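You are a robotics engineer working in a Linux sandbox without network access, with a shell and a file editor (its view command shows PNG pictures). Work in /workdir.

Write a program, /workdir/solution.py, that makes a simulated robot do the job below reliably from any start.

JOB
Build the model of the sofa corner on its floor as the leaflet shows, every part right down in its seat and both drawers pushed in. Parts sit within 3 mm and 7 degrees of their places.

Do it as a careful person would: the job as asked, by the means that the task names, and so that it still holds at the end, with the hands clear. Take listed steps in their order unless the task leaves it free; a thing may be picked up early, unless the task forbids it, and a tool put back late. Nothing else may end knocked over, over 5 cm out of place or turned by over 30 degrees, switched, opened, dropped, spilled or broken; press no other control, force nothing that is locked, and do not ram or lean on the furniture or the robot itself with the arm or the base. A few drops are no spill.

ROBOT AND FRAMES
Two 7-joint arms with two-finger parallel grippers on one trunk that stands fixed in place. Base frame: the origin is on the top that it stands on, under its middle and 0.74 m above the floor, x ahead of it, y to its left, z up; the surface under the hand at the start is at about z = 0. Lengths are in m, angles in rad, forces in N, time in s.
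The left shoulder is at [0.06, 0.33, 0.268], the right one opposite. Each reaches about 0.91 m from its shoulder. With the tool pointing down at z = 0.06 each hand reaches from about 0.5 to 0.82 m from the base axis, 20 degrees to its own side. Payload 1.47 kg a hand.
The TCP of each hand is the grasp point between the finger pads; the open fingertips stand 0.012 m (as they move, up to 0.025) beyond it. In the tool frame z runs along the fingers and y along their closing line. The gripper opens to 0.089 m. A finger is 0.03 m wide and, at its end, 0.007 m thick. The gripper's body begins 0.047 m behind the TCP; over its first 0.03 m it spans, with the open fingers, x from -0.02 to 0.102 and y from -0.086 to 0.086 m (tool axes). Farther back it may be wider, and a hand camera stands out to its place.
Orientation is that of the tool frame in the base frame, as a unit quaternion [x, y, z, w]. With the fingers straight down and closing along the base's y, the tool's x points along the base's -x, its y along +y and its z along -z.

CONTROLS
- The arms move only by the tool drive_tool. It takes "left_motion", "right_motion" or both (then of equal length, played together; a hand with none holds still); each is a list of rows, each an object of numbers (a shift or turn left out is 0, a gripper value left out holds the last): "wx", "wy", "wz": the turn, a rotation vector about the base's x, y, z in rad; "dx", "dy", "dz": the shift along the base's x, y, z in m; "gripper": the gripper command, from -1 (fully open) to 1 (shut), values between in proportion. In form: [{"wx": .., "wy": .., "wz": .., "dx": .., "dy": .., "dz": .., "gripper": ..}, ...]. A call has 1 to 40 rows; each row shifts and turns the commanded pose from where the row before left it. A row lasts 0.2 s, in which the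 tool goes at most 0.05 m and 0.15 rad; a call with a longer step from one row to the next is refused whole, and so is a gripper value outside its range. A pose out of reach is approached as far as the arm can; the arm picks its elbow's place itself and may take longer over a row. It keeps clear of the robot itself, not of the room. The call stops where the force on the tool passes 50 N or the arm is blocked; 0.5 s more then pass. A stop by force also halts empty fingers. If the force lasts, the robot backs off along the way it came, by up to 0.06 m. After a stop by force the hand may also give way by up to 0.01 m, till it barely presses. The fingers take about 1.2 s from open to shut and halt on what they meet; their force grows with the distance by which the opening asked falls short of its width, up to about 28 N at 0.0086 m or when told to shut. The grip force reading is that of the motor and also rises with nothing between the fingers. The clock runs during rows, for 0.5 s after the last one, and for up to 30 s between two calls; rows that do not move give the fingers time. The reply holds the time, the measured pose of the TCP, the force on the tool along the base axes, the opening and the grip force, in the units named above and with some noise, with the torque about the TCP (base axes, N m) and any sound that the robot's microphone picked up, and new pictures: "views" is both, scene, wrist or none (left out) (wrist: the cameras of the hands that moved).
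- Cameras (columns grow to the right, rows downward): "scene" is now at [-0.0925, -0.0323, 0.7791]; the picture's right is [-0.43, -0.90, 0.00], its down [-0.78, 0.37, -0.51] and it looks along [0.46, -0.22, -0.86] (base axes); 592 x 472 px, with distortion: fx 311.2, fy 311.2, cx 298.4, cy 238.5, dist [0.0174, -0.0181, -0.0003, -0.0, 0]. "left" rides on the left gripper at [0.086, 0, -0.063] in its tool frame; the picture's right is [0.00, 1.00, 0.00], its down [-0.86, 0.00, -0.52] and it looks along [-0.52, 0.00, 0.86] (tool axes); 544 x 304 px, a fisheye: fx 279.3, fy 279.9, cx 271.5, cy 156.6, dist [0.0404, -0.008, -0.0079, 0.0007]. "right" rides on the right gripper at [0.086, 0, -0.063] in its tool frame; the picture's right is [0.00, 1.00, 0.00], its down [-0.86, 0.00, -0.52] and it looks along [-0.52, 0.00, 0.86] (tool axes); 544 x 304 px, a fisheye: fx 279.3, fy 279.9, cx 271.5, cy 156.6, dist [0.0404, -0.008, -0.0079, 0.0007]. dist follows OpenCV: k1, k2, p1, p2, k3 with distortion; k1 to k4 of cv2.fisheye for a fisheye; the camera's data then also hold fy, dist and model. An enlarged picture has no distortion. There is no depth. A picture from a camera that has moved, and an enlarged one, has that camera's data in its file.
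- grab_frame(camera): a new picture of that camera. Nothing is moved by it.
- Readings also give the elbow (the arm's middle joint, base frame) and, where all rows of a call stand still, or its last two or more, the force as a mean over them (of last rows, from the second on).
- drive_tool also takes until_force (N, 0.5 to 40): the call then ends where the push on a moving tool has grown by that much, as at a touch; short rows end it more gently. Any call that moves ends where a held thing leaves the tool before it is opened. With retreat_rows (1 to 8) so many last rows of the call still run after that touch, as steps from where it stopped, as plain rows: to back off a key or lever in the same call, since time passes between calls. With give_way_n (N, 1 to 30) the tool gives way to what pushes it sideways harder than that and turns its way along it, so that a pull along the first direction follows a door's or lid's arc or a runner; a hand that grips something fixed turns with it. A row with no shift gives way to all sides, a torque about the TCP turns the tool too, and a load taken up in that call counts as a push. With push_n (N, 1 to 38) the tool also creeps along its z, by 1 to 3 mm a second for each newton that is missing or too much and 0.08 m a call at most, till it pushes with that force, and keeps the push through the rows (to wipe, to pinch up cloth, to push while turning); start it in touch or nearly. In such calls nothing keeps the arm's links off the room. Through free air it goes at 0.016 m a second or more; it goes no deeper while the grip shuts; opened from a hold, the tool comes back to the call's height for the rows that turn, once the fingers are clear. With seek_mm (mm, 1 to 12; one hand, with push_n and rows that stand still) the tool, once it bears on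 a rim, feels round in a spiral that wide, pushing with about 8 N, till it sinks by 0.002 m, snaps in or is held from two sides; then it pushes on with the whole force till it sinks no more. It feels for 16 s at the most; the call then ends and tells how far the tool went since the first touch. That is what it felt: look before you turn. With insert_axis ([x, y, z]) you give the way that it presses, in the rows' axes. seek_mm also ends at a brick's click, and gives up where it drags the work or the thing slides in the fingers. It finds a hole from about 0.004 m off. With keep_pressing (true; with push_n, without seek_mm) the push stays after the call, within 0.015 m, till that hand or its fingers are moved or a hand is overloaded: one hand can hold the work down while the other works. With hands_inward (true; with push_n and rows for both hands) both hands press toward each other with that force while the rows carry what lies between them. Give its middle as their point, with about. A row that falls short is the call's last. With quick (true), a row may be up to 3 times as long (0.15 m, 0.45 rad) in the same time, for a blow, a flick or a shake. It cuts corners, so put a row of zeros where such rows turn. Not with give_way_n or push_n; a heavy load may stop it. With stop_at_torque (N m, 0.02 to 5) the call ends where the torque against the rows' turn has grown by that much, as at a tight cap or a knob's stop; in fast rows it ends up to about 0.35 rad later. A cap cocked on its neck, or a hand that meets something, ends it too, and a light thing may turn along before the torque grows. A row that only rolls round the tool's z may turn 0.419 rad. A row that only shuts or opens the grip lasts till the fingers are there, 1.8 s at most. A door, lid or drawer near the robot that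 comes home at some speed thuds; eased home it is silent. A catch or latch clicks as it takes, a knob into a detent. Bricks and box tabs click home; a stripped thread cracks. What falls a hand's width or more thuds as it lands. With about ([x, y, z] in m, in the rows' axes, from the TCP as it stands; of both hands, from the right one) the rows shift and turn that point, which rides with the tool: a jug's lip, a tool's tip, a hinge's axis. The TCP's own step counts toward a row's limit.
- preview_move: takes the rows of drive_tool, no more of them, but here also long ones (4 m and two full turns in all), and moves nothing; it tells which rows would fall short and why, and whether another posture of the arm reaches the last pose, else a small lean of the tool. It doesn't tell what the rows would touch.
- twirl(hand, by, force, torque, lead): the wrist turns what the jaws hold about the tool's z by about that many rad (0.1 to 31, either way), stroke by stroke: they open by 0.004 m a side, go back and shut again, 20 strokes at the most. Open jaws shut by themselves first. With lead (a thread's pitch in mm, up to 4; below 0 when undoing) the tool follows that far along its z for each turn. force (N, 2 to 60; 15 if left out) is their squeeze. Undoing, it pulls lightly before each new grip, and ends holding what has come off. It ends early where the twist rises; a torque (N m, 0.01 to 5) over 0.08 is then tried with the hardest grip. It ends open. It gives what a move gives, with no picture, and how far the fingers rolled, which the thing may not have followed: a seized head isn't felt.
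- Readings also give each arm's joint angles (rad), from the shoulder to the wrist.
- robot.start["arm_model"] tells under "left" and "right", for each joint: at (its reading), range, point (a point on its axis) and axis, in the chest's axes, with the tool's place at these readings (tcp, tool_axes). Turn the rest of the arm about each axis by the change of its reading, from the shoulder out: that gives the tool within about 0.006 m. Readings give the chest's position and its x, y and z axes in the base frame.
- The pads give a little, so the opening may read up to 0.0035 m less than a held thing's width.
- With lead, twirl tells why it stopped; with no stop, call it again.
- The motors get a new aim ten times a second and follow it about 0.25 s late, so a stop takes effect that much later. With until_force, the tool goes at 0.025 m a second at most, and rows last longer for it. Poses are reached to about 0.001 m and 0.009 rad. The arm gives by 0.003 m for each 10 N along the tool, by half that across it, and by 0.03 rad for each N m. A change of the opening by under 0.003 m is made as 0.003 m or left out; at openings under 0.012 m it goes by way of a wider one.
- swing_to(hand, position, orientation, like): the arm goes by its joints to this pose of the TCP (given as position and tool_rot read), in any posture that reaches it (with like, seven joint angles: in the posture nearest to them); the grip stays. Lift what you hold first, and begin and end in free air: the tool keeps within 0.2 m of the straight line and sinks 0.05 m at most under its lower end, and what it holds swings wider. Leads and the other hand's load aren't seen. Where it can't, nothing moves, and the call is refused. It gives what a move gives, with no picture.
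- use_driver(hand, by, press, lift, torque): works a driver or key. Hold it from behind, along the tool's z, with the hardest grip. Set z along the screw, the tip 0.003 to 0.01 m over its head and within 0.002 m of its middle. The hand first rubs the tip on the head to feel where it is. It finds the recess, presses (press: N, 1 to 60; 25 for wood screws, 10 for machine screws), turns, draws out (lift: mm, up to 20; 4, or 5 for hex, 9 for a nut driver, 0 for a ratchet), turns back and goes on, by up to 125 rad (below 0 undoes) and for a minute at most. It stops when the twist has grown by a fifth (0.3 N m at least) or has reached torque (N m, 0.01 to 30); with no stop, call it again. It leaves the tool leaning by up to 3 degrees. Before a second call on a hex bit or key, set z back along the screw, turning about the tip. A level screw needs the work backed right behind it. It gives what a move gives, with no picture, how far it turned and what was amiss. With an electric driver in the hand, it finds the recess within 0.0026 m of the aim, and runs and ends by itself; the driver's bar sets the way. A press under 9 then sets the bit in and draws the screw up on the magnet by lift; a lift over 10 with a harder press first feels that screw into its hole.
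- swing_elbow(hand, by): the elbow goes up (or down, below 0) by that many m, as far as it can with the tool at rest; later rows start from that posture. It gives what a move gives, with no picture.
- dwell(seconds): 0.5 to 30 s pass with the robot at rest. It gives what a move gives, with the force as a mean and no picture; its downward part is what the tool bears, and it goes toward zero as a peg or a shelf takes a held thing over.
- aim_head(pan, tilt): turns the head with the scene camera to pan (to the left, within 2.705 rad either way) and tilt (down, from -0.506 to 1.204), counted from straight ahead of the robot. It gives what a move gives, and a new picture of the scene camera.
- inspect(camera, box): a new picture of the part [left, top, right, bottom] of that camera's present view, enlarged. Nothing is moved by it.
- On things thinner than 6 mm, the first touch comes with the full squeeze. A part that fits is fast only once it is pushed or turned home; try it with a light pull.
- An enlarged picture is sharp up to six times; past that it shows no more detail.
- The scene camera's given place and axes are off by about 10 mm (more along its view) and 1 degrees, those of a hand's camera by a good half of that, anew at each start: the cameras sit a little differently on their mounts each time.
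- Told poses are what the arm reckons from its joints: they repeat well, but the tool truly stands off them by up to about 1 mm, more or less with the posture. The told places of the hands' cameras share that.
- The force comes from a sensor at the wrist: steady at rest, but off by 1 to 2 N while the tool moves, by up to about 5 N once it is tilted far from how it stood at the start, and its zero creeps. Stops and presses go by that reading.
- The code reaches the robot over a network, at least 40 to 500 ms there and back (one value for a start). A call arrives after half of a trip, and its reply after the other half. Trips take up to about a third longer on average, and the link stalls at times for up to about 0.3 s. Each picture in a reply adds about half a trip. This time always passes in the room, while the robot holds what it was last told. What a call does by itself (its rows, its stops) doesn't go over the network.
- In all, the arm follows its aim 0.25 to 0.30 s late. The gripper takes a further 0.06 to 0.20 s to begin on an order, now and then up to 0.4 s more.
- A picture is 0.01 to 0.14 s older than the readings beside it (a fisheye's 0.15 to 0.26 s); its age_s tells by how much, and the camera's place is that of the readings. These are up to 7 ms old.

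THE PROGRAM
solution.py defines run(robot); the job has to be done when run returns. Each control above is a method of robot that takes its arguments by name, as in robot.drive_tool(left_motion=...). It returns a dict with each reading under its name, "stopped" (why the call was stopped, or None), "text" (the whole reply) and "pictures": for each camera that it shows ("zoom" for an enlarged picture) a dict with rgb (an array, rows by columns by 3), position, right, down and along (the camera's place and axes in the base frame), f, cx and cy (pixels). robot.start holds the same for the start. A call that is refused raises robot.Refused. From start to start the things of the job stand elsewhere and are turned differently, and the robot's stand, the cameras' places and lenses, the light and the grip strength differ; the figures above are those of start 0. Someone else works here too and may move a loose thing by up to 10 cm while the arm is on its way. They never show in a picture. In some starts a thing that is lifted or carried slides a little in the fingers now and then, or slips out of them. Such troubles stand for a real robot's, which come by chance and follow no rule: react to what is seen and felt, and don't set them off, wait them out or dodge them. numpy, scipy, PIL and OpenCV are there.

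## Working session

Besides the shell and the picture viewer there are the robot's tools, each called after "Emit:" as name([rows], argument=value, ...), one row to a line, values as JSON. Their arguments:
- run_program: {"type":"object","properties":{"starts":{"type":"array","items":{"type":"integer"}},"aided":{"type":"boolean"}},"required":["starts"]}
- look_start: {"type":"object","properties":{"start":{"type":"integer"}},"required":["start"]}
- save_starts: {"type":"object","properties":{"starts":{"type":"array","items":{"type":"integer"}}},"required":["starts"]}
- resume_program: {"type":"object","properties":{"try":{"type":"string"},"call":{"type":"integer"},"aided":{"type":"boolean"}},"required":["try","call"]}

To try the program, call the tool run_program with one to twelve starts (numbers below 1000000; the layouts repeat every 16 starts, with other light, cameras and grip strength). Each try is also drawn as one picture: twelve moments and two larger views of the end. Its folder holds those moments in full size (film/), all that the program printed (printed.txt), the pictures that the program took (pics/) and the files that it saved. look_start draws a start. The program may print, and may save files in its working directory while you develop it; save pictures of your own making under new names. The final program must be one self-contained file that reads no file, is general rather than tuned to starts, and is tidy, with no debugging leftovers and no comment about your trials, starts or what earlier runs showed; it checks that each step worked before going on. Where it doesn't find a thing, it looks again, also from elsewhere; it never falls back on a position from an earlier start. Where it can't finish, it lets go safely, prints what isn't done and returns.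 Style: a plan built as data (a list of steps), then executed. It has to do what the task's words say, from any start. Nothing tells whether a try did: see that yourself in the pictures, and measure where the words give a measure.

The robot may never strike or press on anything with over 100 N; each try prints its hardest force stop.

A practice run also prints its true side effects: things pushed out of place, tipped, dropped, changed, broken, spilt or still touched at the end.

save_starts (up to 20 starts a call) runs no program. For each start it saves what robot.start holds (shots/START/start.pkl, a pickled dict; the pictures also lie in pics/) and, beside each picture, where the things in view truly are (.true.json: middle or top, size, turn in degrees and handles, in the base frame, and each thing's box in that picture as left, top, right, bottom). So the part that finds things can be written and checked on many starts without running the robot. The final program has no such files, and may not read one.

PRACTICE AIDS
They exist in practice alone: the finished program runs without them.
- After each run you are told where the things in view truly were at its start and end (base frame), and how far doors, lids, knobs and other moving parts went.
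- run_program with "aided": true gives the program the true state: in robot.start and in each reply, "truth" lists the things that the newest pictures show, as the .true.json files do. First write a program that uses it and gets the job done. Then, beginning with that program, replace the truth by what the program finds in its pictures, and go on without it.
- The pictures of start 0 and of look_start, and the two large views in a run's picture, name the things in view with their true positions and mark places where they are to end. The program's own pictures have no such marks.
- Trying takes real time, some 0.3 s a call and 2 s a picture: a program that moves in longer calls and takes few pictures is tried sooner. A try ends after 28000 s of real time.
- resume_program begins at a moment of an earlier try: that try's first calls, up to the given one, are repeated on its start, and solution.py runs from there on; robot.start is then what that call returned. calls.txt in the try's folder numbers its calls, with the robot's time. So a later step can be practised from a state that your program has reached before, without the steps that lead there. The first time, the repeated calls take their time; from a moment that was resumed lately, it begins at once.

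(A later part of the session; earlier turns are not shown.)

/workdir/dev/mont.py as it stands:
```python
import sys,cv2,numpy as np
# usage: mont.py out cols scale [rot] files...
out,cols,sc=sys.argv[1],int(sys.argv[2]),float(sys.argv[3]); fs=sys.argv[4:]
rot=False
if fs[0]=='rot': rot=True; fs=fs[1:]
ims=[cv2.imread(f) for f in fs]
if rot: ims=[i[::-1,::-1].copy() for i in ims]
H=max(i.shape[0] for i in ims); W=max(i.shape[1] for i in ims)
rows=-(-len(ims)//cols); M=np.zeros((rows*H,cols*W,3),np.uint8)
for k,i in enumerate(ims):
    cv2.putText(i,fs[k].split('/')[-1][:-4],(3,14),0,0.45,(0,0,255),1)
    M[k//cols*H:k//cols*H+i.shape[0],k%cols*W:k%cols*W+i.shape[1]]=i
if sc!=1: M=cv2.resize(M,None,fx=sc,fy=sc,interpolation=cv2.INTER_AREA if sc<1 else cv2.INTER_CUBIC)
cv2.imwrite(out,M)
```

View /workdir/runs/022_start2/film.png

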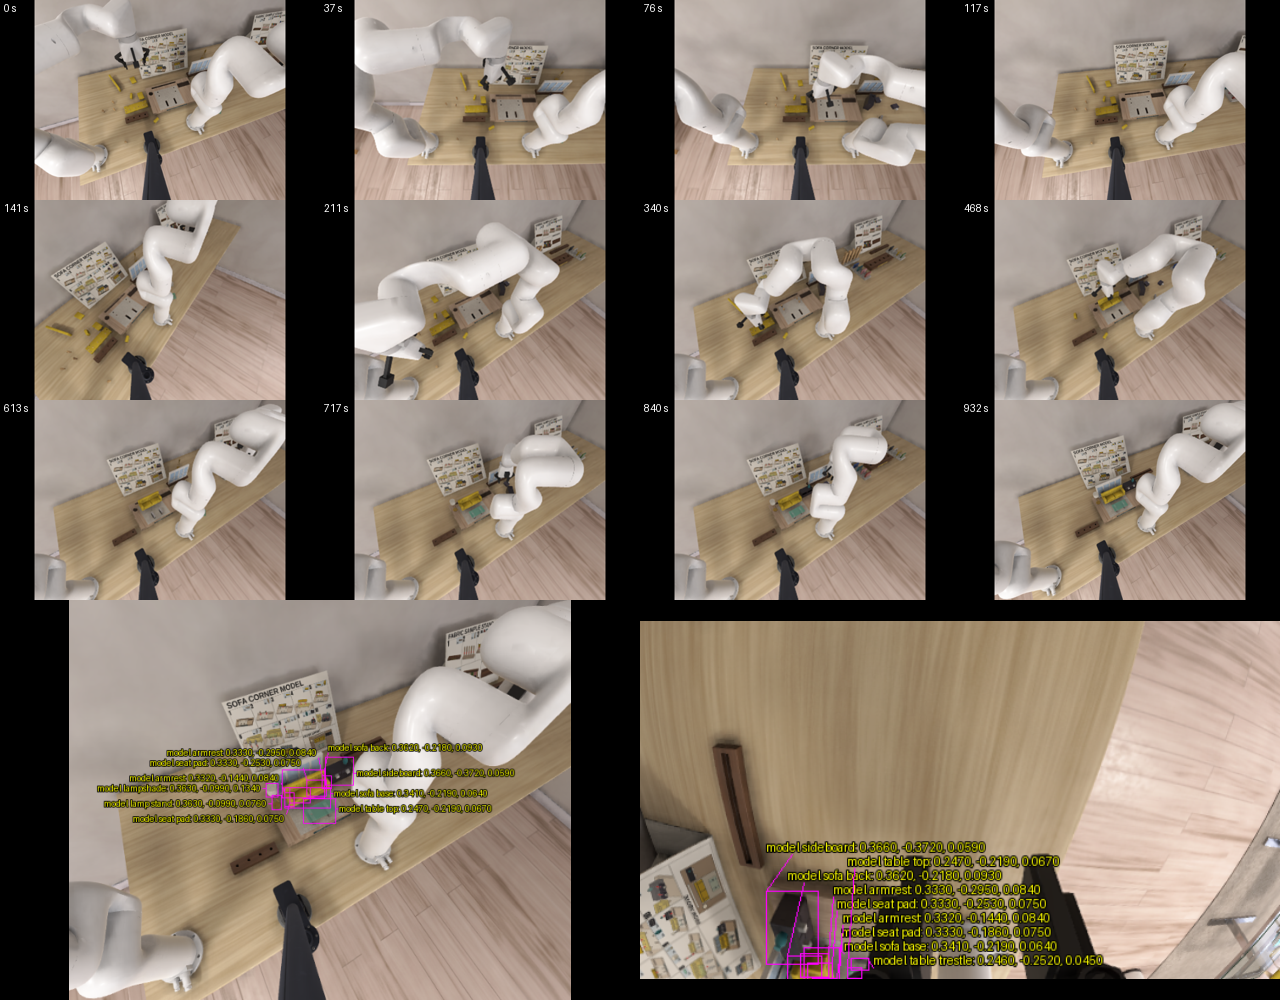

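```bash
cd /workdir && ls runs/022_start2 | head -20; tail -60 runs/022_start2/log.txt | cut -c1-220
```

```text
calls.txt
film
film.png
final.jpg
log.txt
pics
printed.txt
room.pkl
s001_head_leaflet.jpg
s001_head_leaflet.pkl
s002_wide_leg.jpg
s002_wide_leg.pkl
s003_look_leg.jpg
s003_look_leg.pkl
s004_grip_leg.jpg
s004_grip_leg.pkl
s005_seat_leg.jpg
s005_seat_leg.pkl
s006_after_leg.jpg
s006_after_leg.pkl
leaflet [ 31.03 -21.52   0.  ] 0.99 1.00 1.38 rival [ 31.03 -21.52   0.  ] 0.99 1.38
faint sideboard [ 343. -513.   39.] [-0.04]
WOULD RAISE sideboard True
look sideboard [1.13 2.15 0.  ] 8.53 0.24 1.00
TROUBLE the sideboard is not where it was seen
found sideboard [ 259.91 -537.94   38.7 ] [0. 0. 1.] -28.91 ([0.64, 0.65, 0.6], 0.91)
== sideboard t 761.60 609
carry R from [ 260. -538.   39.] w40 t0/0 m9/9 h[0, 0, 59] so18
leaflet [ 31.02 -21.53   0.  ] 0.99 1.00 1.38 rival [ 31.02 -21.53   0.  ] 0.99 1.38
look sideboard [ 0.05  0.17 -0.  ] 0.04 0.89 1.00
grip 39.90 40.00 [-0.05  0.22  0.  ] -0.03 0.88 0.74
held sideboard still [-0.    0.02 -0.   -0.63 -1.01 -0.02] 0.88 moved [ 0.01  0.01 -0.02 -0.97 -1.27 -0.06] 0.88
floor [-0.42 -0.27 -0.05 -0.03 -0.02 -0.85] [0.22 0.35 0.36] 0.96 0.17
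insert True short 0.21 off [ 0.37  0.44  0.21  2.66 -0.3  -2.19] [ 0.1  0.3 -1.5]
floor [-0.37 -0.24 -0.14 -0.1  -0.04 -0.49] [0.2  0.15 0.43] 0.96 0.35
after [-0.65 -0.36 -0.29 -4.08  2.84 -1.63] 0.93 0.88
== vase t 801.50 626
carry R from [ 541. -546.   18.] w19 t-0/-0 m9/9 h[0, 0, 14] so15
leaflet [ 31.03 -21.55   0.  ] 0.99 1.00 1.38 rival [ 31.03 -21.55   0.  ] 0.99 1.38
look vase [0.26 0.79 0.  ] -0.00 0.86 1.00
grip 18.90 19.00 [-0.06  0.12  0.  ] -0.00 0.96 0.76
held vase still [-0.04 -0.    0.05 -0.49 -1.26  0.01] 0.98 moved [-0.1   0.    0.08 -0.94 -4.55 -0.  ] 0.97
floor [-0.27 -0.15 -0.2   0.03  0.18 -0.03] [0.26 0.33 0.52] 0.93 0.19
carrier [-0.59 -0.3   0.03  0.15 -0.21 -3.35] [0.19 0.25 0.22] 0.75 0.58
insert True short 0.66 off [ 0.2  -0.01  0.66  1.25  3.37  2.8 ] [-0.4  0.4  0.7]
floor [-0.17 -0.06 -0.3   0.08  0.15 -0.07] [0.27 0.31 0.47] 0.91 0.23
after [-0.36 -0.64  0.15 -1.67 -2.22 -0.  ] 0.96 0.80
== left drawer t 830.10 643
carry R from [ 378. -608.   10.] w12 t-0/-0 m9/9 h[0, -30, 3] so43
leaflet [ 31.02 -21.53   0.  ] 0.99 1.00 1.38 rival [ 31.02 -21.53   0.  ] 0.99 1.38
look drawer [ 0.28  0.12 -0.  ] 0.36 0.93 1.00
grip 11.90 12.00 [-0.02  0.23  0.  ] 0.34 0.98 0.93
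held drawer still [ 0.01 -0.01 -0.05 -0.18  0.51  1.  ] 0.98 moved [ 0.03 -0.02 -0.09 -0.26 -0.36  1.17] 0.98
floor [ 0.21 -0.14 -0.01  0.01  0.02 -0.01] [0.35 0.38 0.49] 0.73 0.04
carrier [ 0.01 -0.14  0.    0.02 -0.02 -0.78] [0.22 0.22 0.4 ] 0.99 0.25
insert True short -2.38 off [ 2.38  0.03 -0.23 -0.1   1.83  1.66] [-1.1  0.3  0.1]
floor [ 0.09 -0.18 -0.16  0.11  0.12  0.31] [0.3  0.21 0.39] 0.90 0.14
after [ 0.38  1.3  -0.84  0.01  0.1  -0.05] 0.96 0.09
== right drawer t 864.20 659
carry R from [ 315. -718.   10.] w12 t-0/-0 m9/9 h[0, -30, 3] so43
leaflet [ 31.03 -21.5    0.  ] 0.99 1.00 1.38 rival [ 31.03 -21.5    0.  ] 0.99 1.38
look drawer [ 0.46 -0.03  0.  ] 0.31 0.90 0.84
grip 11.90 12.00 [ 0.07  0.   -0.  ] -1.03 0.81 0.23
held drawer still [ 0.02  0.   -0.02 -0.01 -1.25  0.02] 0.83 moved [ 0.05  0.    0.08  0.01 -4.31 -0.02] 0.81
floor [-0.16 -0.51 -0.07 -0.04  0.09 -0.7 ] [0.23 0.7  0.33] 0.93 0.12
carrier [ 0.56  0.33 -0.   -0.01  0.02 -0.23] [0.81 1.31 0.4 ] 0.99 0.03
insert False short -2.75 off [ 2.75  0.26 -0.01 -1.17  0.24  0.93] [-1.9  0.5  0.4]
floor [-0.24 -0.55 -0.    0.01  0.05 -0.85] [0.17 0.5  0.36] 0.93 0.12
after [1.3  1.05 0.16 1.41 2.98 5.56] 0.89 0.20
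== window t 897.10 676
carry R from [ 458. -561.   76.] w12 t-0/-0 m9/9 h[0, 0, 121] so18
leaflet [ 31.05 -21.53   0.  ] 0.99 1.00 1.38 rival [ 31.05 -21.53   0.  ] 0.99 1.38
look window [-0.06 -1.28  0.  ] 0.06 0.99 0.55
grip 11.90 12.00 [-0.   -0.13 -0.  ] -0.17 1.00 0.35
held window still [ 0.   -0.03  0.06  0.04 -1.27 -0.02] 1.00 moved [ 0.    0.09  0.76  0.15 -2.65 -0.17] 1.00
floor [-0.35 -0.12 -0.06  0.05 -0.1  -0.08] [0.19 0.15 0.49] 0.94 0.08
insert True short 0.20 off [ 0.16 -0.62  0.2  -1.83 -1.04  3.92] [-0.2  0.3  0.6]
floor [-0.2  -0.54 -0.11  0.03 -0.16  0.53] [0.25 0.18 0.42] 0.84 0.32
after [ 0.18 -0.07 -0.16  0.76  0.04  2.93] 0.99 0.91
floor pose [ 339.75 -220.05    0.  ] -90.09
```

```bash
cd /workdir && rm -f pics/m.png && python dev/mont.py pics/m.png 2 1.0 runs/022_start2/final.jpg runs/022_start9/final.jpg runs/022_start0/final.jpg runs/022_start4/final.jpg; grep -n "vase" runs/022_start0/log.txt | head -30 | cut -c1-220; echo; grep -n "vase" runs/022_start4/log.txt | head -30 | cut -c1-220
```

```text
14:found vase [ 510.51 -499.83   18.4 ] [0. 0. 1.] -0.00 ([0.67, 0.66, 0.68, 0.63, 0.7], 0.73)
217:== vase t 778.90 630
218:TROUBLE the vase can't be taken as it was seen
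219:== vase t 965.00 767
220:found vase [ 510.35 -588.01   48.4 ] [0. 0. 1.] -0.00 ([0.49], 0.68)
221:TROUBLE the vase can't be taken as it was seen
222:found vase [ 514.19 -595.01   39.5 ] [-0.  1.  0.] -6.55 ([0.4], 0.67)
223:== vase t 1083.50 849
224:TROUBLE the vase can't be taken as it was seen
225:found vase [ 512.91 -594.87   39.5 ] [-0.  1.  0.] 162.76 ([0.42], 0.59)
226:== vase t 1115.80 868
227:TROUBLE the vase can't be taken as it was seen
228:found vase [ 511.24 -592.65   33.93] [ 0.02  0.85 -0.53] 175.93 ([0.55, 0.2, 0.33], 0.66)
229:== vase t 1211.50 921
230:TROUBLE the vase can't be taken as it was seen
231:found vase [ 509.43 -590.02   28.18] [-0.05  0.86 -0.51] 143.88 ([0.39, 0.29, 0.57, 0.33], 0.59)
232:== vase t 1376.50 1011
233:TROUBLE the vase can't be taken as it was seen
234:found vase [ 514.12 -593.04   39.5 ] [-0.  1.  0.] -7.81 ([0.41], 0.6)
235:== vase t 1413.00 1031
236:TROUBLE the vase can't be taken as it was seen
237:found vase [ 514.47 -593.49   39.5 ] [-0.  1.  0.] -6.37 ([0.42], 0.59)
238:== vase t 1446.00 1048
239:TROUBLE the vase can't be taken as it was seen
240:found vase [ 514.8  -593.28   39.5 ] [-0.  1.  0.] -13.36 ([0.42], 0.59)
241:== vase t 1478.50 1066
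242:TROUBLE the vase can't be taken as it was seen
243:found vase [ 513.12 -594.66   39.5 ] [-0.  1.  0.] 160.12 ([0.42], 0.55)
244:== vase t 1511.30 1083
245:TROUBLE the vase can't be taken as it was seen

14:found vase [ 333.62 -168.84   18.4 ] [0. 0. 1.] 0.00 ([0.57, 0.59, 0.68, 0.64, 0.61], 0.76)
247:== vase t 966.80 721
250:look vase [-0.64 -0.28  0.  ] -0.00 0.86 1.00
251:TROUBLE the vase was in the way of the fingers
252:found vase [ 333.39 -168.75   18.4 ] [0. 0. 1.] 0.00 ([0.69, 0.67, 0.64], 0.78)
253:== vase t 1021.00 747
256:look vase [-0.4  -0.33  0.  ] -0.00 0.86 1.00
257:TROUBLE the vase was in the way of the fingers
258:found vase [ 333.36 -168.79   18.4 ] [0. 0. 1.] 0.00 ([0.66, 0.7, 0.67], 0.79)
259:== vase t 1078.90 774
262:look vase [-0.44 -0.36  0.  ] -0.00 0.87 1.00
263:TROUBLE the vase was in the way of the fingers
264:found vase [ 333.38 -168.59   18.4 ] [0. 0. 1.] 0.00 ([0.68, 0.7, 0.66], 0.77)
265:== vase t 1135.70 800
267:look vase [-0.49 -0.45  0.  ] -0.00 0.89 1.00
268:TROUBLE the vase was in the way of the fingers
269:found vase [ 333.48 -168.62   18.4 ] [0. 0. 1.] 0.00 ([0.67, 0.71, 0.64], 0.75)
270:== vase t 1193.20 824
272:look vase [-0.59 -0.37  0.  ] -0.00 0.87 1.00
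273:TROUBLE the vase was in the way of the fingers
274:found vase [ 333.29 -168.62   18.4 ] [0. 0. 1.] 0.00 ([0.71, 0.67, 0.67], 0.76)
275:== vase t 1248.60 848
277:look vase [-0.37 -0.61  0.  ] -0.00 0.86 1.00
278:TROUBLE the vase was in the way of the fingers
279:found vase [ 333.23 -168.54   18.4 ] [0. 0. 1.] 0.00 ([0.66, 0.69, 0.66], 0.76)
280:== vase t 1305.40 871
282:look vase [-0.44 -0.74  0.  ] -0.00 0.86 1.00
283:TROUBLE the vase was in the way of the fingers
284:found vase [ 333.39 -168.88   18.4 ] [0. 0. 1.] 0.00 ([0.66, 0.69, 0.65], 0.78)
285:== vase t 1362.50 895
```

View /workdir/pics/m.png

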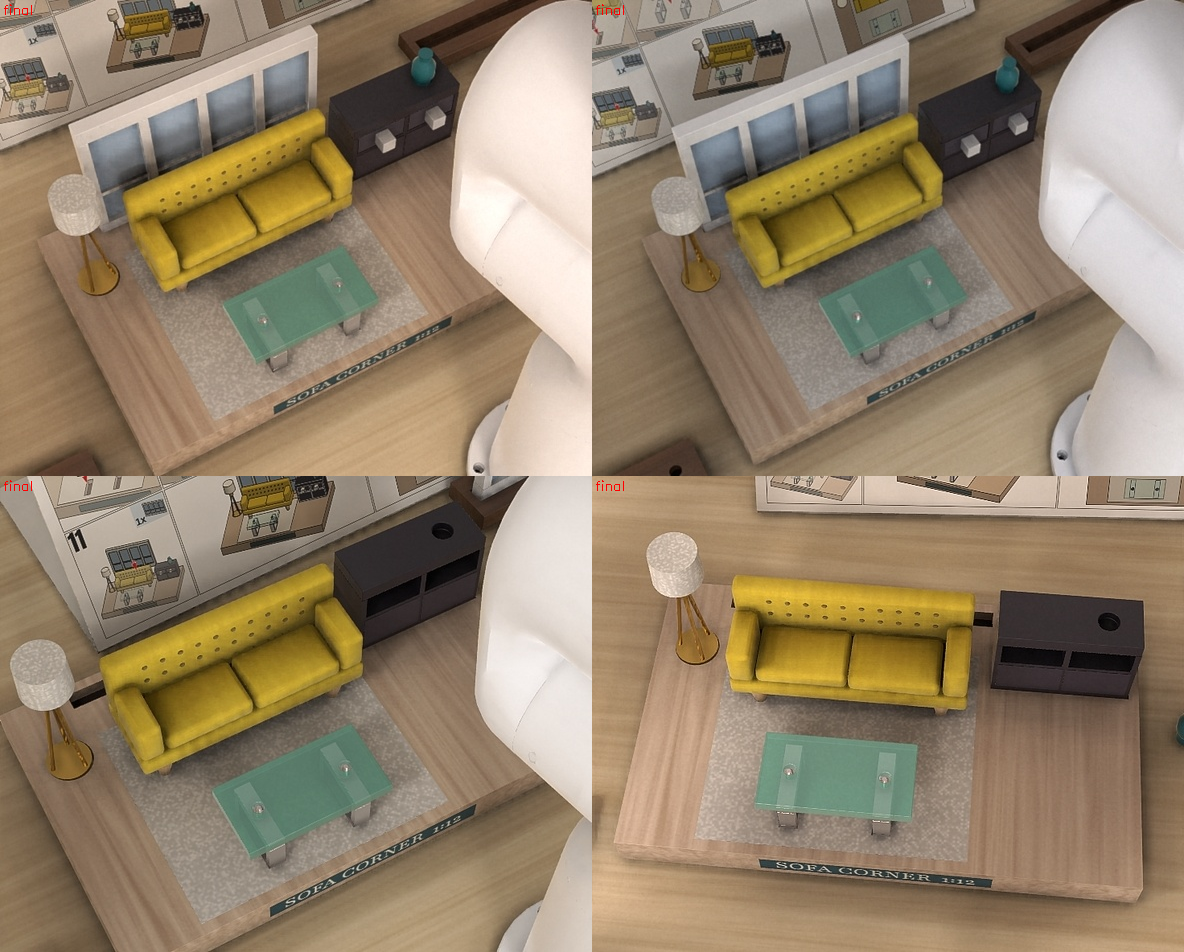

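```bash
cd /workdir && sed -n 1,24p runs/022_start0/log.txt | cut -c1-200; grep -n "leaflet\|==" runs/022_start0/log.txt | head -40 | cut -c1-200; echo; sed -n 247,258p runs/022_start4/log.txt | cut -c1-200; ls runs/022_start4/ | grep vase | head -20
```

```text
found window [ 450.4  -586.32   76.  ] [0. 0. 1.] 94.52 ([0.77, 0.74, 0.83, 0.64], 0.83)
found base [293.04  35.94  11.9 ] [0. 0. 1.] -88.58 ([0.83, 0.82, 0.81, 0.79, 0.81], 0.96)
found back [ 452.08 -229.99   25.  ] [0. 0. 1.] -90.22 ([0.74, 0.7, 0.74, 0.7, 0.78], 0.89)
found sideboard [ 328.12 -548.93   38.7 ] [0. 0. 1.] 128.37 ([0.59, 0.58, 0.63, 0.67, 0.6], 0.94)
found leg rack [219.52  44.27   8.  ] [0. 0. 1.] 89.90 ([0.59, 0.66, 0.38, 0.64, 0.6], 0.87)
found table top [ 130.29 -714.48    4.25] [0. 0. 1.] 105.90 ([0.88, 0.85, 0.82, 0.82], 0.93)
found pad [439.66   9.75   6.95] [0. 0. 1.] 145.49 ([0.86, 0.86, 0.86, 0.86, 0.8], 0.99)
found pad [434.97  93.95   6.95] [0. 0. 1.] 85.79 ([0.85, 0.85, 0.86, 0.82, 0.82], 0.99)
found armrest [160.87 175.27  16.1 ] [0. 0. 1.] 111.04 ([0.75, 0.7, 0.68, 0.63, 0.68], 0.98)
found armrest [264.55 179.23  16.1 ] [0. 0. 1.] 100.41 ([0.69, 0.73, 0.75, 0.69, 0.67], 0.96)
found drawer [ 368.78 -818.03    9.85] [0. 0. 1.] -47.38 ([0.63, 0.63, 0.59], 0.9)
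found drawer [ 626.27 -585.65    9.85] [0. 0. 1.] 101.73 ([0.64, 0.68], 0.9)
found lamp stand [ 373.82 -649.17   56.  ] [0. 0. 1.] 0.00 ([0.74, 0.72, 0.71, 0.0], 0.81)
found vase [ 510.51 -499.83   18.4 ] [0. 0. 1.] -0.00 ([0.67, 0.66, 0.68, 0.63, 0.7], 0.73)
found lampshade [ 142.93 -548.49   13.5 ] [0. 0. 1.] 0.00 ([0.63, 0.71, 0.3, 0.39, 0.42], 0.91)
found trestle [ 208.65 -495.16   25.  ] [0. 0. 1.] 121.72 ([0.55, 0.59, 0.49, 0.54, 0.64], 0.81)
found trestle [ 134.48 -468.26   25.  ] [0. 0. 1.] 94.02 ([0.6, 0.48, 0.6, 0.42, 0.5], 0.76)
found leg [364.42 294.71  19.5 ] [0. 0. 1.] 0.00 ([0.63, 0.58, 0.63, 0.6, 0.57], 0.79)
found leg [ 102.   -177.95   19.5 ] [0. 0. 1.] -0.00 ([0.62, 0.57, 0.53, 0.66, 0.53], 0.79)
found leg [362.59 -11.29  19.5 ] [0. 0. 1.] 0.00 ([0.5, 0.53, 0.46, 0.46, 0.5], 0.78)
found leg [581.37  58.65  19.5 ] [0. 0. 1.] -0.00 ([0.52, 0.56, 0.46], 0.78)
== rear left leg t 177.30 308
carry L from [364. 295.  20.] w13 t-0/-0 m9/9 h[0, 0, 18] so18
leaflet [-33.51  30.69   0.  ] 0.99 1.00 1.40 rival [-33.51  30.69   0.  ] 0.99 1.40
22:== rear left leg t 177.30 308
24:leaflet [-33.51  30.69   0.  ] 0.99 1.00 1.40 rival [-33.51  30.69   0.  ] 0.99 1.40
39:== rear right leg t 266.80 345
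41:leaflet [-33.51  30.68   0.  ] 0.99 1.00 1.39 rival [-33.51  30.68   0.  ] 0.99 1.39
49:== front left leg t 295.70 363
51:leaflet [-33.6   28.75   0.  ] 0.99 0.77 1.08 rival [-33.6   28.75   0.  ] 0.99 1.08
60:== front right leg t 326.90 380
62:leaflet [-33.45  30.43   0.  ] 0.99 1.00 1.39 rival [-33.45  30.43   0.  ] 0.99 1.39
70:== sofa base t 360.40 398
72:leaflet [30.65  3.83  0.  ] 0.43 1.00 -0.21 rival [ -78.28 -126.53    0.  ] 0.94 1.13
81:== left seat pad t 391.00 415
83:leaflet [0.33 0.12 0.  ] 0.94 0.93 1.13 rival [0.33 0.12 0.  ] 0.94 1.13
92:== right seat pad t 419.80 430
94:leaflet [0.44 0.18 0.  ] 0.94 0.93 1.13 rival [0.44 0.18 0.  ] 0.94 1.13
103:== sofa back t 447.30 445
105:leaflet [2.29 0.05 0.  ] 0.87 0.60 0.61 rival [2.29 0.05 0.  ] 0.87 0.61
114:== left armrest t 477.30 460
116:leaflet [6.82 2.88 0.  ] 0.60 0.33 0.10 rival [8.19 2.54 0.  ] 0.64 0.13
128:== right armrest t 512.50 479
130:leaflet [-0.45  0.11  0.  ] 0.77 0.26 0.19 rival [-0.45  0.11  0.  ] 0.77 0.19
142:== left trestle t 546.20 496
144:leaflet [-0.61  0.37  0.  ] 0.92 1.00 1.16 rival [-0.61  0.37  0.  ] 0.92 1.16
159:== right trestle t 595.30 526
161:leaflet [-0.6   0.35  0.  ] 0.91 1.00 1.13 rival [-0.6   0.35  0.  ] 0.91 1.13
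176:== table top t 645.60 555
178:leaflet [-0.52  0.32  0.  ] 0.94 0.95 1.14 rival [-0.52  0.32  0.  ] 0.94 1.14
186:== lamp stand t 680.50 572
188:leaflet [-0.6   0.36  0.  ] 0.92 0.99 1.15 rival [-0.6   0.36  0.  ] 0.92 1.15
196:== lampshade t 715.60 592
198:leaflet [-0.54  0.33  0.  ] 0.93 0.98 1.16 rival [-0.54  0.33  0.  ] 0.93 1.16
207:== sideboard t 748.80 612
209:leaflet [-0.53  0.33  0.  ] 0.95 1.00 1.24 rival [-0.53  0.33  0.  ] 0.95 1.24
217:== vase t 778.90 630
219:== vase t 965.00 767
223:== vase t 1083.50 849
226:== vase t 1115.80 868
229:== vase t 1211.50 921
232:== vase t 1376.50 1011
235:== vase t 1413.00 1031
238:== vase t 1446.00 1048

== vase t 966.80 721
carry R from [ 334. -169.   18.] w19 t-0/-0 m9/9 h[0, 0, 14] so15
leaflet [-0.95 -0.38  0.  ] 0.99 0.83 1.15 rival [-0.95 -0.38  0.  ] 0.99 1.15
look vase [-0.64 -0.28  0.  ] -0.00 0.86 1.00
TROUBLE the vase was in the way of the fingers
found vase [ 333.39 -168.75   18.4 ] [0. 0. 1.] 0.00 ([0.69, 0.67, 0.64], 0.78)
== vase t 1021.00 747
carry R from [ 333. -169.   18.] w19 t-0/-0 m9/9 h[0, 0, 14] so15
leaflet [-0.97 -0.37 -0.  ] 0.99 0.83 1.15 rival [-0.97 -0.37 -0.  ] 0.99 1.15
look vase [-0.4  -0.33  0.  ] -0.00 0.86 1.00
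TROUBLE the vase was in the way of the fingers
found vase [ 333.36 -168.79   18.4 ] [0. 0. 1.] 0.00 ([0.66, 0.7, 0.67], 0.79)
s117_wide_vase.jpg
s117_wide_vase.pkl
s125_wide_vase.jpg
s125_wide_vase.pkl
s126_look_vase.jpg
s126_look_vase.pkl
s127_again_vase.jpg
s127_again_vase.pkl
s128_again_vase.jpg
s128_again_vase.pkl
s129_again_vase.jpg
s129_again_vase.pkl
s131_wide_vase.jpg
s131_wide_vase.pkl
s132_look_vase.jpg
s132_look_vase.pkl
s133_again_vase.jpg
s133_again_vase.pkl
s134_again_vase.jpg
s134_again_vase.pkl
```

```bash
cd /workdir && cat src/e_robot.py src/fa_spot.py
```

```text
# ---------------------------------------------------------------------------
# The robot: arms, cameras and head
# ---------------------------------------------------------------------------

ROW_KEYS = ("dx", "dy", "dz", "wx", "wy", "wz")
CAMERA_PLACE = (0.086, 0.0, -0.063)
PARK_BEARING = 1.4
TRUNK = [capsule((0, 0, -0.05), (0, 0, 0.08), 0.052), block((-120, 66), (-26, 26), (40, 130), 5),
         capsule((0, 0, 0.1), (-0.135, 0, 0.6), 0.04)]


class Trouble(Exception):
    """Something went otherwise than planned."""


class Lost(Trouble):
    """A part is not where it was thought to be."""

    def __init__(self, thing, how):
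        super().__init__(f"the {thing.kind.name} {how}")
        self.thing = thing


def step_between(a, b):
    return np.r_[b[:3, 3] - a[:3, 3], turn_of(b @ inv(a))]


def stepped(T, step):
    return frame(T[:3, 3] + step[:3], Rotation.from_rotvec(step[3:]).as_matrix() @ T[:3, :3])


def as_rows(frames):
    return [dict(zip(ROW_KEYS, map(float, step_between(a, b)))) for a, b in zip(frames, frames[1:])]


def paced(frames, pace):
    """Frames along the same way, spaced so that no row is longer than pace."""
    steps = np.array([step_between(a, b) for a, b in zip(frames, frames[1:])])
    rows = np.maximum(norm(steps[:, :3], axis=1) / pace, norm(steps[:, 3:], axis=1) / 0.13)
    marks = np.r_[0, np.cumsum(rows + 1e-9)]
    places = np.interp(np.linspace(0, marks[-1], int(np.ceil(marks[-1])) + 1), marks, np.arange(len(marks)))
    index = np.minimum(places.astype(int), len(steps) - 1)
    return [stepped(frames[i], (place - i) * steps[i]) for i, place in zip(index, places)]


def box_around(view, pixel, width, height):
    """A box of pixels about this one that lies within the picture."""
    half = np.minimum(np.array([width, height]) / 2, view.size / 2)
    middle = np.clip(pixel, half, view.size - half)
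    return [int(round(v)) for v in (*(middle - half), *(middle + half))]


class Arm:
    """One arm with its hand and camera. aim is the tool frame that it was last told."""

    def __init__(self, rig, name):
        start = rig.robot.start
        self.rig, self.name = rig, name
        self.chain = Chain(start["arm_model"][name], frame(start["chest position"], np.array(start["chest axes"]).T))
        self.parking = self.chain.poised(np.sign(self.chain.foot[1]) * PARK_BEARING)
        self.parked = False
        self.aim = self.tool
        self.lens = View(start["pictures"][name])
        self.mount = frame(CAMERA_PLACE, (inv(self.tool) @ self.lens.told)[:3, :3])
        self.fix, self.table_tint = np.eye(4), None
        self.offsets = []

    def read(self, key):
        return self.rig.reading[f"{self.name}_{key}"]

    @property
    def tool(self):
        return frame(self.read("position"), Rotation.from_quat(self.read("tool_rot")).as_matrix())

    @property
    def q(self):
        return np.array(self.read("joint angles"))

    @property
    def gap(self):
        return self.read("finger_gap")

    @property
    def force(self):
        return np.array(self.read("ft_force"))

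    def play(self, rows, **options):
        """Run rows; returns why they were stopped, if they were."""
        self.parked = False
        stopped = self.rig.call("drive_tool", **{f"{self.name}_motion": rows}, **options)["stopped"]
        for row in rows:
            self.aim = stepped(self.aim, np.array([row.get(key, 0.0) for key in ROW_KEYS]))
        lag = step_between(self.aim, self.tool)
        astray = stopped or "push_n" in options or norm(lag[:3]) > 3 * MM or norm(lag[3:]) > 0.03
        self.aim = stepped(self.aim, lag * (1.0 if astray else 0.2))
        return stopped

    def drive(self, *stretches, pace=0.045, rest=1, grip=None, **options):
        """Go along stretches of tool frames, with a halt between them; returns why it stopped short, if it did."""
        rows, at = [], self.aim
        for stretch in stretches:
            frames = paced([at, *np.reshape(stretch, (-1, 4, 4))], pace)
            if np.abs(frames[-1] - at).max() > 1e-4:
                rows += [{}] * bool(rows) + as_rows(frames)
            at = frames[-1]
        rows += [{}] * max(rest, not rows)
        if grip is not None:
            rows[0] = {**rows[0], "gripper": float(np.clip(1 - 2 * grip / OPEN, -1, 1))}
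        for first in range(0, len(rows), 40):
            stopped = self.play(rows[first:first + 40], **options)
            if stopped:
                return stopped
        return None

    def set_gap(self, gap):
        self.play([{"gripper": float(np.clip(1 - 2 * gap / OPEN, -1, 1))}])

    def can_follow(self, frames):
        """Whether the robot itself finds this way open."""
        reply = self.rig.call("preview_move", **{f"{self.name}_motion": as_rows([self.aim, *frames])})
        return "fall short" not in reply["text"]

    def swing(self, posture, splits=2):
        """Go to a posture by the joints, in shorter swings where the robot finds no way for a long one."""
        T = self.chain.forward(posture)[0][0]
        self.parked = False
        try:
            stopped = self.rig.call("swing_to", hand=self.name, position=T[:3, 3].tolist(), like=posture.tolist(),
                                    orientation=Rotation.from_matrix(T[:3, :3]).as_quat().tolist())["stopped"]
        except self.rig.robot.Refused as refusal:
            if not splits:
                raise Trouble(f"the {self.name} arm can't swing: {refusal}")
            self.swing(self.chain.poised((self.q[0] + posture[0]) / 2 * self.chain.sense, (self.q[6] + posture[6]) / 2), splits - 1)
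            return self.swing(posture, splits - 1)
        self.aim = self.tool
        if stopped:
            raise Trouble(f"the {self.name} arm was stopped: {stopped}")

    def camera(self, tool):
        return tool @ self.mount @ self.fix

    def picture(self, middle, radius):
        """An enlarged picture from the hand that takes in a ball about this point."""
        local = apply(inv(self.camera(self.tool)), middle)
        width = np.clip(2 * self.lens.focal[0] * radius / norm(local), self.lens.size[0] / 6, self.lens.size[0] / 1.5)
        box = box_around(self.lens, self.lens.pixel(local), width, 40)
        picture = self.rig.call("inspect", camera=self.name, box=box)["pictures"]["zoom"]
        self.offsets.append(picture["position"] - apply(self.tool, CAMERA_PLACE))
        view = View({**picture, "position": picture["position"] - np.mean(self.offsets, 0)}, self.fix)
        view.tool = view.told @ inv(self.mount)
        view.cover = [(Shape([box_with_margin(r) for r in finger_ranges(self.gap)]), view.tool)]
        view.bounds[:, 1] = np.clip(view.centre[1] + view.focal[1] * np.array((-0.78, 0.68)), 0, view.size[1] - 1)
        return view

    def wide_picture(self):
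        return self.picture(apply(self.camera(self.tool), (0, 0, 0.4)), 1.0)


def box_with_margin(ranges):
    x, y, z = np.array(ranges, float)
    return box(x + (-1, 1), y + (-0.3, 0.3), z + (-1, 0))


class Rig:
    """The robot and its newest readings."""

    def __init__(self, robot):
        self.robot, self.reading = robot, robot.start
        self.arms = [Arm(self, "left"), Arm(self, "right")]
        self.head = View(robot.start["pictures"]["scene"])
        self.head_fix, self.table_tint = np.eye(4), None

    def call(self, control, **arguments):
        reply = getattr(self.robot, control)(**arguments)
        if "left_position" in reply:
            self.reading = reply
        return reply

    def other(self, arm):
        return self.arms[arm is self.arms[0]]

    def turn_head(self, pan, tilt):
        self.head = View(self.call("aim_head", pan=pan, tilt=tilt)["pictures"]["scene"], self.head_fix)
        return self.head

    def picture(self, middle, zoom):
        """An enlarged picture from the head."""
        box = box_around(self.head, self.head.project(middle), *self.head.size / zoom)
        return View(self.call("inspect", camera="scene", box=box)["pictures"]["zoom"], self.head_fix)


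# ---------------------------------------------------------------------------
# Finding the parts by their colours and outlines
# ---------------------------------------------------------------------------

COARSE = 2
KIT_REACH = 0.68      # what lies farther from the floor than this is more likely somebody else's
TINT_NOISE = np.array([0.03, 0.04, 0.25], np.float32)


def tints(colours):
    red, green, blue = np.moveaxis(np.log(colours + 8), -1, 0)
    return np.stack([red - green, green - blue, green], -1)


def table_tint(views, floor):
    """The table's colour in one camera, from round the floor."""
    points = apply(floor, grid((0.3, 0.01), (0.2, 0.01), (0, 1)) + FLOOR.shape.middle * (1, 1, 0))
    found = []
    for view in views:
        pixels = view.project(points)
        keep = view.holds(pixels) & ~view.covered(points + 1 * MM * UP, [(FLOOR.shape, floor)])
        found.append(sample(view.smooth, pixels)[0][keep])
    return np.median(tints(np.vstack(found)), 0)


class Tinted:
    """A view at half size, as the difference of its colours from the bare table nearby."""

    def __init__(self, view, table):
        self.view, self.maps = view, {}
        tint = tints(view.smooth[::COARSE, ::COARSE]) - table.astype(np.float32)
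        ground = 0
        for tolerance in (2.5, 1.2):
            bare = np.exp(-0.5 * (((tint - ground) / (tolerance * TINT_NOISE)) ** 2).sum(2, keepdims=True))
            ground = cv2.GaussianBlur(tint * bare, (0, 0), 10) / (cv2.GaussianBlur(bare, (0, 0), 10)[..., None] + 0.03)
        self.tint = (tint - ground * np.float32((1, 1, 0.5))) / TINT_NOISE

    def likeness(self, kind):
        """From 0 to 1, how much of each pixel has the colour of this kind."""
        for colour in set(kind.colours) - set(self.maps):
            aim = np.float32(colour) / TINT_NOISE
            share = np.clip(self.tint @ aim / (aim @ aim), 0, 1.6)
            stray = norm(self.tint - share[..., None] * aim, axis=2) / (1.5 + 0.2 * share * norm(aim))
            self.maps[colour] = np.minimum(share, 1) * np.exp(-0.5 * stray ** 2)
        return np.max([self.maps[colour] for colour in kind.colours], 0)

    def on_level(self, pixels, z):
        """Where the lines of sight through these pixels of the half-size picture cross a height."""
        view = self.view
        rays = np.insert((np.atleast_2d(pixels) * COARSE - view.centre) / view.focal, 2, 1, 1) @ view.T[:3, :3].T
        return view.eye + rays * ((z - view.eye[2]) / np.minimum(rays[:, 2:], -0.05))

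    def stencil(self, thing):
        """The thing's silhouette less a band round it, and the pixel of its corner."""
        outlines = [self.view.project(cloud) / COARSE for cloud in thing.coloured]
        corner = np.floor(np.vstack(outlines).min(0)).astype(int) - 4
        inside = np.zeros(np.clip(np.ceil(np.vstack(outlines).max(0)).astype(int) + 5 - corner, 1, 600)[::-1], np.uint8)
        for outline in outlines:
            cv2.fillConvexPoly(inside, cv2.convexHull(np.round((outline - corner) * 8).astype(np.int32)), 1, shift=3)
        band = cv2.dilate(inside, np.ones((7, 7))) - inside
        return np.float32(inside / max(inside.sum(), 1) - band / max(band.sum(), 1)), corner

    def slide(self, thing, likeness, reach):
        """Slide the thing over its support, by up to reach pixels, to where its colour fills it best."""
        stencil, corner = self.stencil(thing)
        size = np.array(stencil.shape[::-1]) + 2 * reach
        patch = cv2.warpAffine(likeness, np.c_[np.eye(2), reach - corner], tuple(size), flags=cv2.INTER_NEAREST)
        _, score, _, place = cv2.minMaxLoc(cv2.matchTemplate(patch, stencil, cv2.TM_CCORR))
        pixel = self.view.project(thing.middle) / COARSE + place - reach
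        return score, Thing(thing.kind, shifted(thing.pose, self.on_level(pixel, thing.middle[2])[0] - thing.middle))

    def patches(self, kind, z, cover):
        """Places at this height where the picture has a patch of the kind's colour."""
        likeness = self.likeness(kind)
        scale = self.view.focal[0] / COARSE / (1.3 * (self.view.eye[2] - z))
        size = max(1.0, 0.3 * scale * np.prod(kind.shape.high - kind.shape.low) ** (1 / 3))
        blob = cv2.GaussianBlur(likeness, (0, 0), size) - cv2.GaussianBlur(likeness, (0, 0), 2.5 * size)
        peaks = np.argwhere((blob > 0.12) & (blob == cv2.dilate(blob, np.ones((int(4 * size) | 1,) * 2))))[:, ::-1]
        points = self.on_level(peaks, z)
        return points[self.view.holds(peaks * COARSE, 4) & in_reach(points) & ~self.view.covered(points, cover)]

    def contrast(self, thing, cover):
        """How much more of its colour lies inside the thing's outline than outside; None if too little is in view."""
        if not self.view.holds(self.view.project(thing.middle)):
            return None
        stencil, corner = self.stencil(thing)
        means, ground = [], FLOOR_TOP if thing.corners[:, 2].min() > FLOOR_TOP / 2 else 0.0
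        for part, z, least in ((stencil > 0, thing.middle[2], 0.55), (stencil < 0, ground + 1 * MM, 0.25)):
            pixels = np.argwhere(part)[::1 + part.sum() // 200, ::-1] + corner
            free = self.view.holds(pixels * COARSE) & ~self.view.covered(self.on_level(pixels, z), cover)
            if free.sum() <= least * len(free):
                return None
            means.append(self.likeness(thing.kind)[tuple(pixels[free].T[::-1])].mean())
        return means[0] - means[1]


def in_reach(points):
    return (points[..., 0] > -0.1) & (points[..., 0] < 0.75) & (np.abs(points[..., 1]) < 1.0)


def slid(pose, x):
    """The pose shifted over the table by x[0] and x[1], and turned on the spot by x[2]."""
    return frame(pose[:3, 3] + (x[0], x[1], 0), upright(0, 0, 0, x[2])[:3, :3] @ pose[:3, :3])


def half_turned(thing):
    about = upright(*thing.middle)
    return Thing(thing.kind, about @ upright(0, 0, 0, np.pi) @ inv(about) @ thing.pose)


def spins_freely(thing):
    return thing.kind.turns == ROUND and abs(thing.pose[2, 2]) > 0.9


def refit(thing, views, cover, reach, turn, widths=(1.2, 0.7, 0.4, 0.3, 0.3)):
    """The thing where its edges fit these views, up to reach and turn from where it was thought to be; and the fit."""
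    turn = 1e-6 if spins_freely(thing) else turn
    cell = reach / 8
    steps = grid((reach, cell), (reach, cell), (turn, max(cell / thing.kind.shape.radius, turn / 8)))
    found = fit(views, thing.kind.shape, lambda v, x: inv(v.T) @ slid(thing.pose, x), np.zeros(3), [reach, reach, turn],
                cover=cover, search=(steps, 1.5 * reach + turn * thing.kind.shape.radius, 0.7 * cell), widths=widths)
    return Thing(thing.kind, slid(thing.pose, found.x)), found


def refit_freely(thing, views, cover, slack, widths):
    """The thing with all six freedoms fitted, turned about its middle; and the fit."""
    centre = frame(thing.middle)

    def pose(x):
        return centre @ twist(x) @ inv(centre) @ thing.pose

    found = fit(views, thing.kind.shape, lambda v, x: inv(v.T) @ pose(x), np.zeros(6), np.repeat(slack, 3), cover, widths=widths)
    return Thing(thing.kind, pose(found.x)), found


def proposals(kind, tinted, cover, fallen):
    """Things of this kind that would explain a patch of colour in one of the views, with their scores."""
    found = []
    supports, rests = ((0.0, FLOOR_TOP), kind.rests) if fallen else ((0.0,), kind.rests[:1 + len(kind.falls)])
    for seen, support, rest in itertools.product(tinted, supports, rests):
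        model = Thing(kind, raised(rest, support))
        likeness = seen.likeness(kind)
        sweep = 0 if spins_freely(model) else 360 if kind.turns != 2 or rest is not kind.rests[0] else 180
        for point in seen.patches(kind, model.middle[2], cover):
            reach = int((0.8 if kind.mirrors else 0.5) * kind.shape.radius * seen.view.focal[0] / COARSE / norm(point - seen.view.eye)) + 3
            yaws = np.arange(0, sweep + 1, 10 if kind.shape.radius > 0.05 else 15) * DEG
            turned_ones = [Thing(kind, upright(0, 0, 0, yaw) @ model.pose) for yaw in yaws]
            found.append(max((seen.slide(Thing(kind, shifted(t.pose, point - t.middle)), likeness, reach) for t in turned_ones),
                             key=lambda pair: pair[0]))
    return sorted((pair for pair in found if pair[0] > 0.25), key=lambda pair: -pair[0])


def alike(a, b, reach, turn):
    """Whether two things of one kind stand much the same."""
    if norm(a.middle - b.middle) > reach:
        return False
    agree = dot(a.pose[:3, :3].T, b.pose[:3, :3].T)
    return agree[2] > np.cos(turn) and (a.kind.turns == ROUND or np.abs(agree).min() > np.cos(turn))


def appraise(thing, tinted, cover, reach=10 * MM, fallen=False):
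    """The thing fitted to the views that show it from different sides, and from 0 to 1 how well they bear it out."""
    showing, sides = [], []
    for seen in sorted(tinted, key=lambda t: norm(t.view.project(thing.middle) / t.view.size - 0.5)):
        side = unit(seen.view.eye - thing.middle)
        if len(showing) < 5 and all(side @ other < 0.995 for other in sides) and seen.contrast(thing, cover) is not None:
            showing.append(seen)
            sides.append(side)
    if not showing:
        return 0.0, thing
    views, widths = [seen.view for seen in showing], (2, 1.3, 1)
    thing, found = refit(thing, views, cover, reach, 12 * DEG, widths)
    doubt = False
    if thing.kind.turns == 1:
        twin, rival = refit(half_turned(thing), views, cover, 3 * MM, 2 * DEG, widths)
        doubt = abs(rival.evidence - found.evidence) < 0.12
        if rival.evidence > found.evidence:
            thing, found = twin, rival
    if fallen and len(views) > 1 and found.match < 0.85:
        leaning, better = refit_freely(thing, views, cover, (0.01, 0.4), (5, 4, 3, 2.5, *widths))
        if better.match > found.match + 0.12:
            thing, found = leaning, better
    thing.doubt = doubt
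    contrasts = [seen.contrast(thing, cover) or 0.0 for seen in showing]
    thing.info = ([round(float(c),2) for c in contrasts], round(float(found.match), 2)); thing.views=views
    return np.mean(np.clip([*contrasts, 0.2], 0, 0.6)) / 0.6 * found.match ** 2, thing


def discover(kind, count, tinted, room, fallen=False):
    """Add up to count things of this kind that the views show to the room."""
    cover, taken, tried, rated = room.cover(), room.blocks(), [], []
    for _, thing in proposals(kind, tinted, cover, fallen):
        if len(tried) < 6 + 4 * count + 10 * fallen and not any(alike(thing, t, 7 * MM, 20 * DEG) for t in tried) \
                and clearance(thing.blocks, taken) > -8 * MM:
            tried.append(thing)
            merit, thing = appraise(thing, tinted, cover, fallen=fallen)
            aside = abs(apply(inv(room.floor.pose), thing.middle)[0])
            merit *= np.interp(aside, (KIT_REACH - 0.08, KIT_REACH), (1, 0.4))
            rated += [(merit * (1.0 if thing.pose[2, 2] > 0.9 or fallen else 0.6), thing)] * bool(merit > 0.15)
    found = []
    LOG.append((kind, [r for r in rated if clearance(r[1].blocks, taken) > -3 * MM]))
    for _, thing in sorted(rated, key=lambda pair: -pair[0]):
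        if len(found) < count and clearance(thing.blocks, room.blocks()) > -3 * MM:
            found.append(thing)
            room.things.append(thing)
    return found


def find_leaflet(view, near, reach):
    """The leaflet, up to reach (along it and across it) from a pose; and the fit."""
    guesses = [Thing(LEAFLET, near @ upright(x, y)) for x, y in grid((reach[0], 0.05), (reach[1], 0.05))]
    return max((refit(guess, [view], (), 0.032, 8 * DEG, (8, 5, 4)) for guess in guesses), key=lambda pair: pair[1].evidence)
```

```bash
cd /workdir && ls runs/022_start0/*head*.jpg | head -8; rm -f pics/m.png; python - <<'E'
import cv2,glob,numpy as np
fs=sorted(glob.glob('runs/022_start0/*head*.jpg'))
ims=[cv2.imread(f)[::-1,::-1] for f in (fs[2],fs[3],fs[4],fs[-1])]
cv2.imwrite('pics/m.png',np.vstack([np.hstack(ims[:2]),np.hstack(ims[2:])]))
E
sed -n 58,73p runs/022_start0/log.txt | cut -c1-200
```

```text
runs/022_start0/s001_head_leaflet.jpg
runs/022_start0/s009_head_leaflet.jpg
runs/022_start0/s015_head_leaflet.jpg
runs/022_start0/s021_head_leaflet.jpg
runs/022_start0/s027_head_leaflet.jpg
runs/022_start0/s033_head_leaflet.jpg
runs/022_start0/s039_head_leaflet.jpg
runs/022_start0/s045_head_leaflet.jpg
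floor [-0.32 -0.33 -0.46  0.73 -0.77  2.28] [0.13 0.12 0.23] 0.92 0.35
after [-0.11  0.14 -1.   -1.5  -1.28  0.  ] 0.98 0.75
== front right leg t 326.90 380
carry L from [581.  59.  20.] w13 t-0/-0 m9/9 h[0, -4, 18] so18
leaflet [-33.45  30.43   0.  ] 0.99 1.00 1.39 rival [-33.45  30.43   0.  ] 0.99 1.39
look leg [-0.39  1.37  0.  ] -0.00 0.91 1.00
grip 12.80 13.00 [-0.09 -0.93 -0.01] 0.00 0.99 0.64
held leg still [ 0.01 -0.07  0.06 -0.38 -0.8  -0.16] 0.99 moved [ -0.06  -0.08   0.3   -1.12 -10.78  -0.26] 0.99
floor [-0.39 -0.18 -0.38  0.34 -0.32  2.18] [0.12 0.11 0.19] 0.95 0.29
insert False short -0.17 off [-0.01 -0.41 -0.17 -0.77 -3.42 -1.07] [0.8 1.3 4.2]
floor [-0.67 -0.73 -0.49  0.63  0.2   2.62] [0.12 0.1  0.23] 0.94 0.31
after [ 0.2   0.32 -1.03 -2.44  4.04  0.  ] 0.96 0.75
== sofa base t 360.40 398
carry L from [293.  36.  12.] w58 t0/0 m5/9 h[0, 0, 3] so15
leaflet [30.65  3.83  0.  ] 0.43 1.00 -0.21 rival [ -78.28 -126.53    0.  ] 0.94 1.13
faint leg rack [220.  44.   8.] [0.16]
```

View /workdir/pics/m.png

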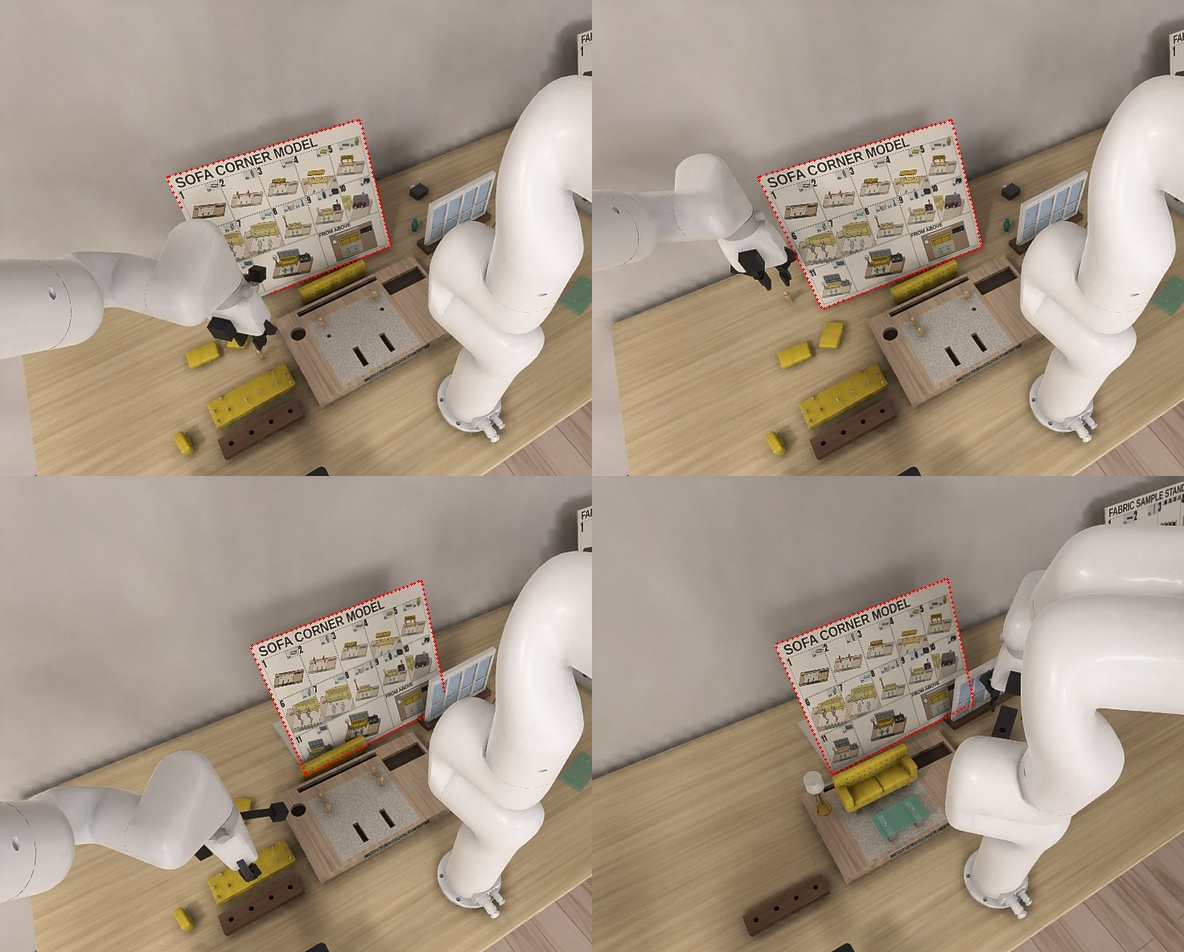

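```bash
cd /workdir && grep -n "" runs/022_start0/calls.txt | awk -F'[ :]+' '1' | sed -n '/ 32[6-9]\.\| 3[3-6][0-9]\./p' | cut -c1-230 | head -50; ls runs/022_start0/film; rm -f pics/m.png; python dev/mont.py pics/m.png 3 0.8 runs/022_start0/s02[2-6]*.jpg runs/022_start0/s028*.jpg
```

```text
211:211 326.9 s drive_tool
212:212 327.0 s inspect
213:213 329.9 s preview_move
214:214 332.4 s drive_tool
215:215 334.8 s swing_to
216:216 335.0 s preview_move
217:217 338.9 s drive_tool
218:218 339.0 s inspect
219:219 339.2 s inspect
220:220 339.5 s inspect
221:221 339.7 s preview_move
222:222 340.6 s drive_tool
223:223 343.3 s drive_tool
224:224 344.7 s drive_tool
225:225 344.8 s inspect
226:226 345.1 s preview_move
227:227 351.4 s drive_tool
228:228 351.5 s inspect
229:229 353.1 s drive_tool
230:230 356.4 s drive_tool
231:231 358.1 s drive_tool
232:232 359.1 s drive_tool
233:233 360.4 s drive_tool
234:234 360.5 s inspect
235:235 361.6 s preview_move
236:236 361.8 s preview_move
237:237 365.5 s drive_tool
238:238 367.8 s swing_to
239:239 368.0 s preview_move
00_0s.png
01_68s.png
02_157s.png
03_343s.png
04_592s.png
05_814s.png
06_965s.png
07_1150s.png
08_1250s.png
09_1315s.png
10_1532s.png
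11_1617s.png
```

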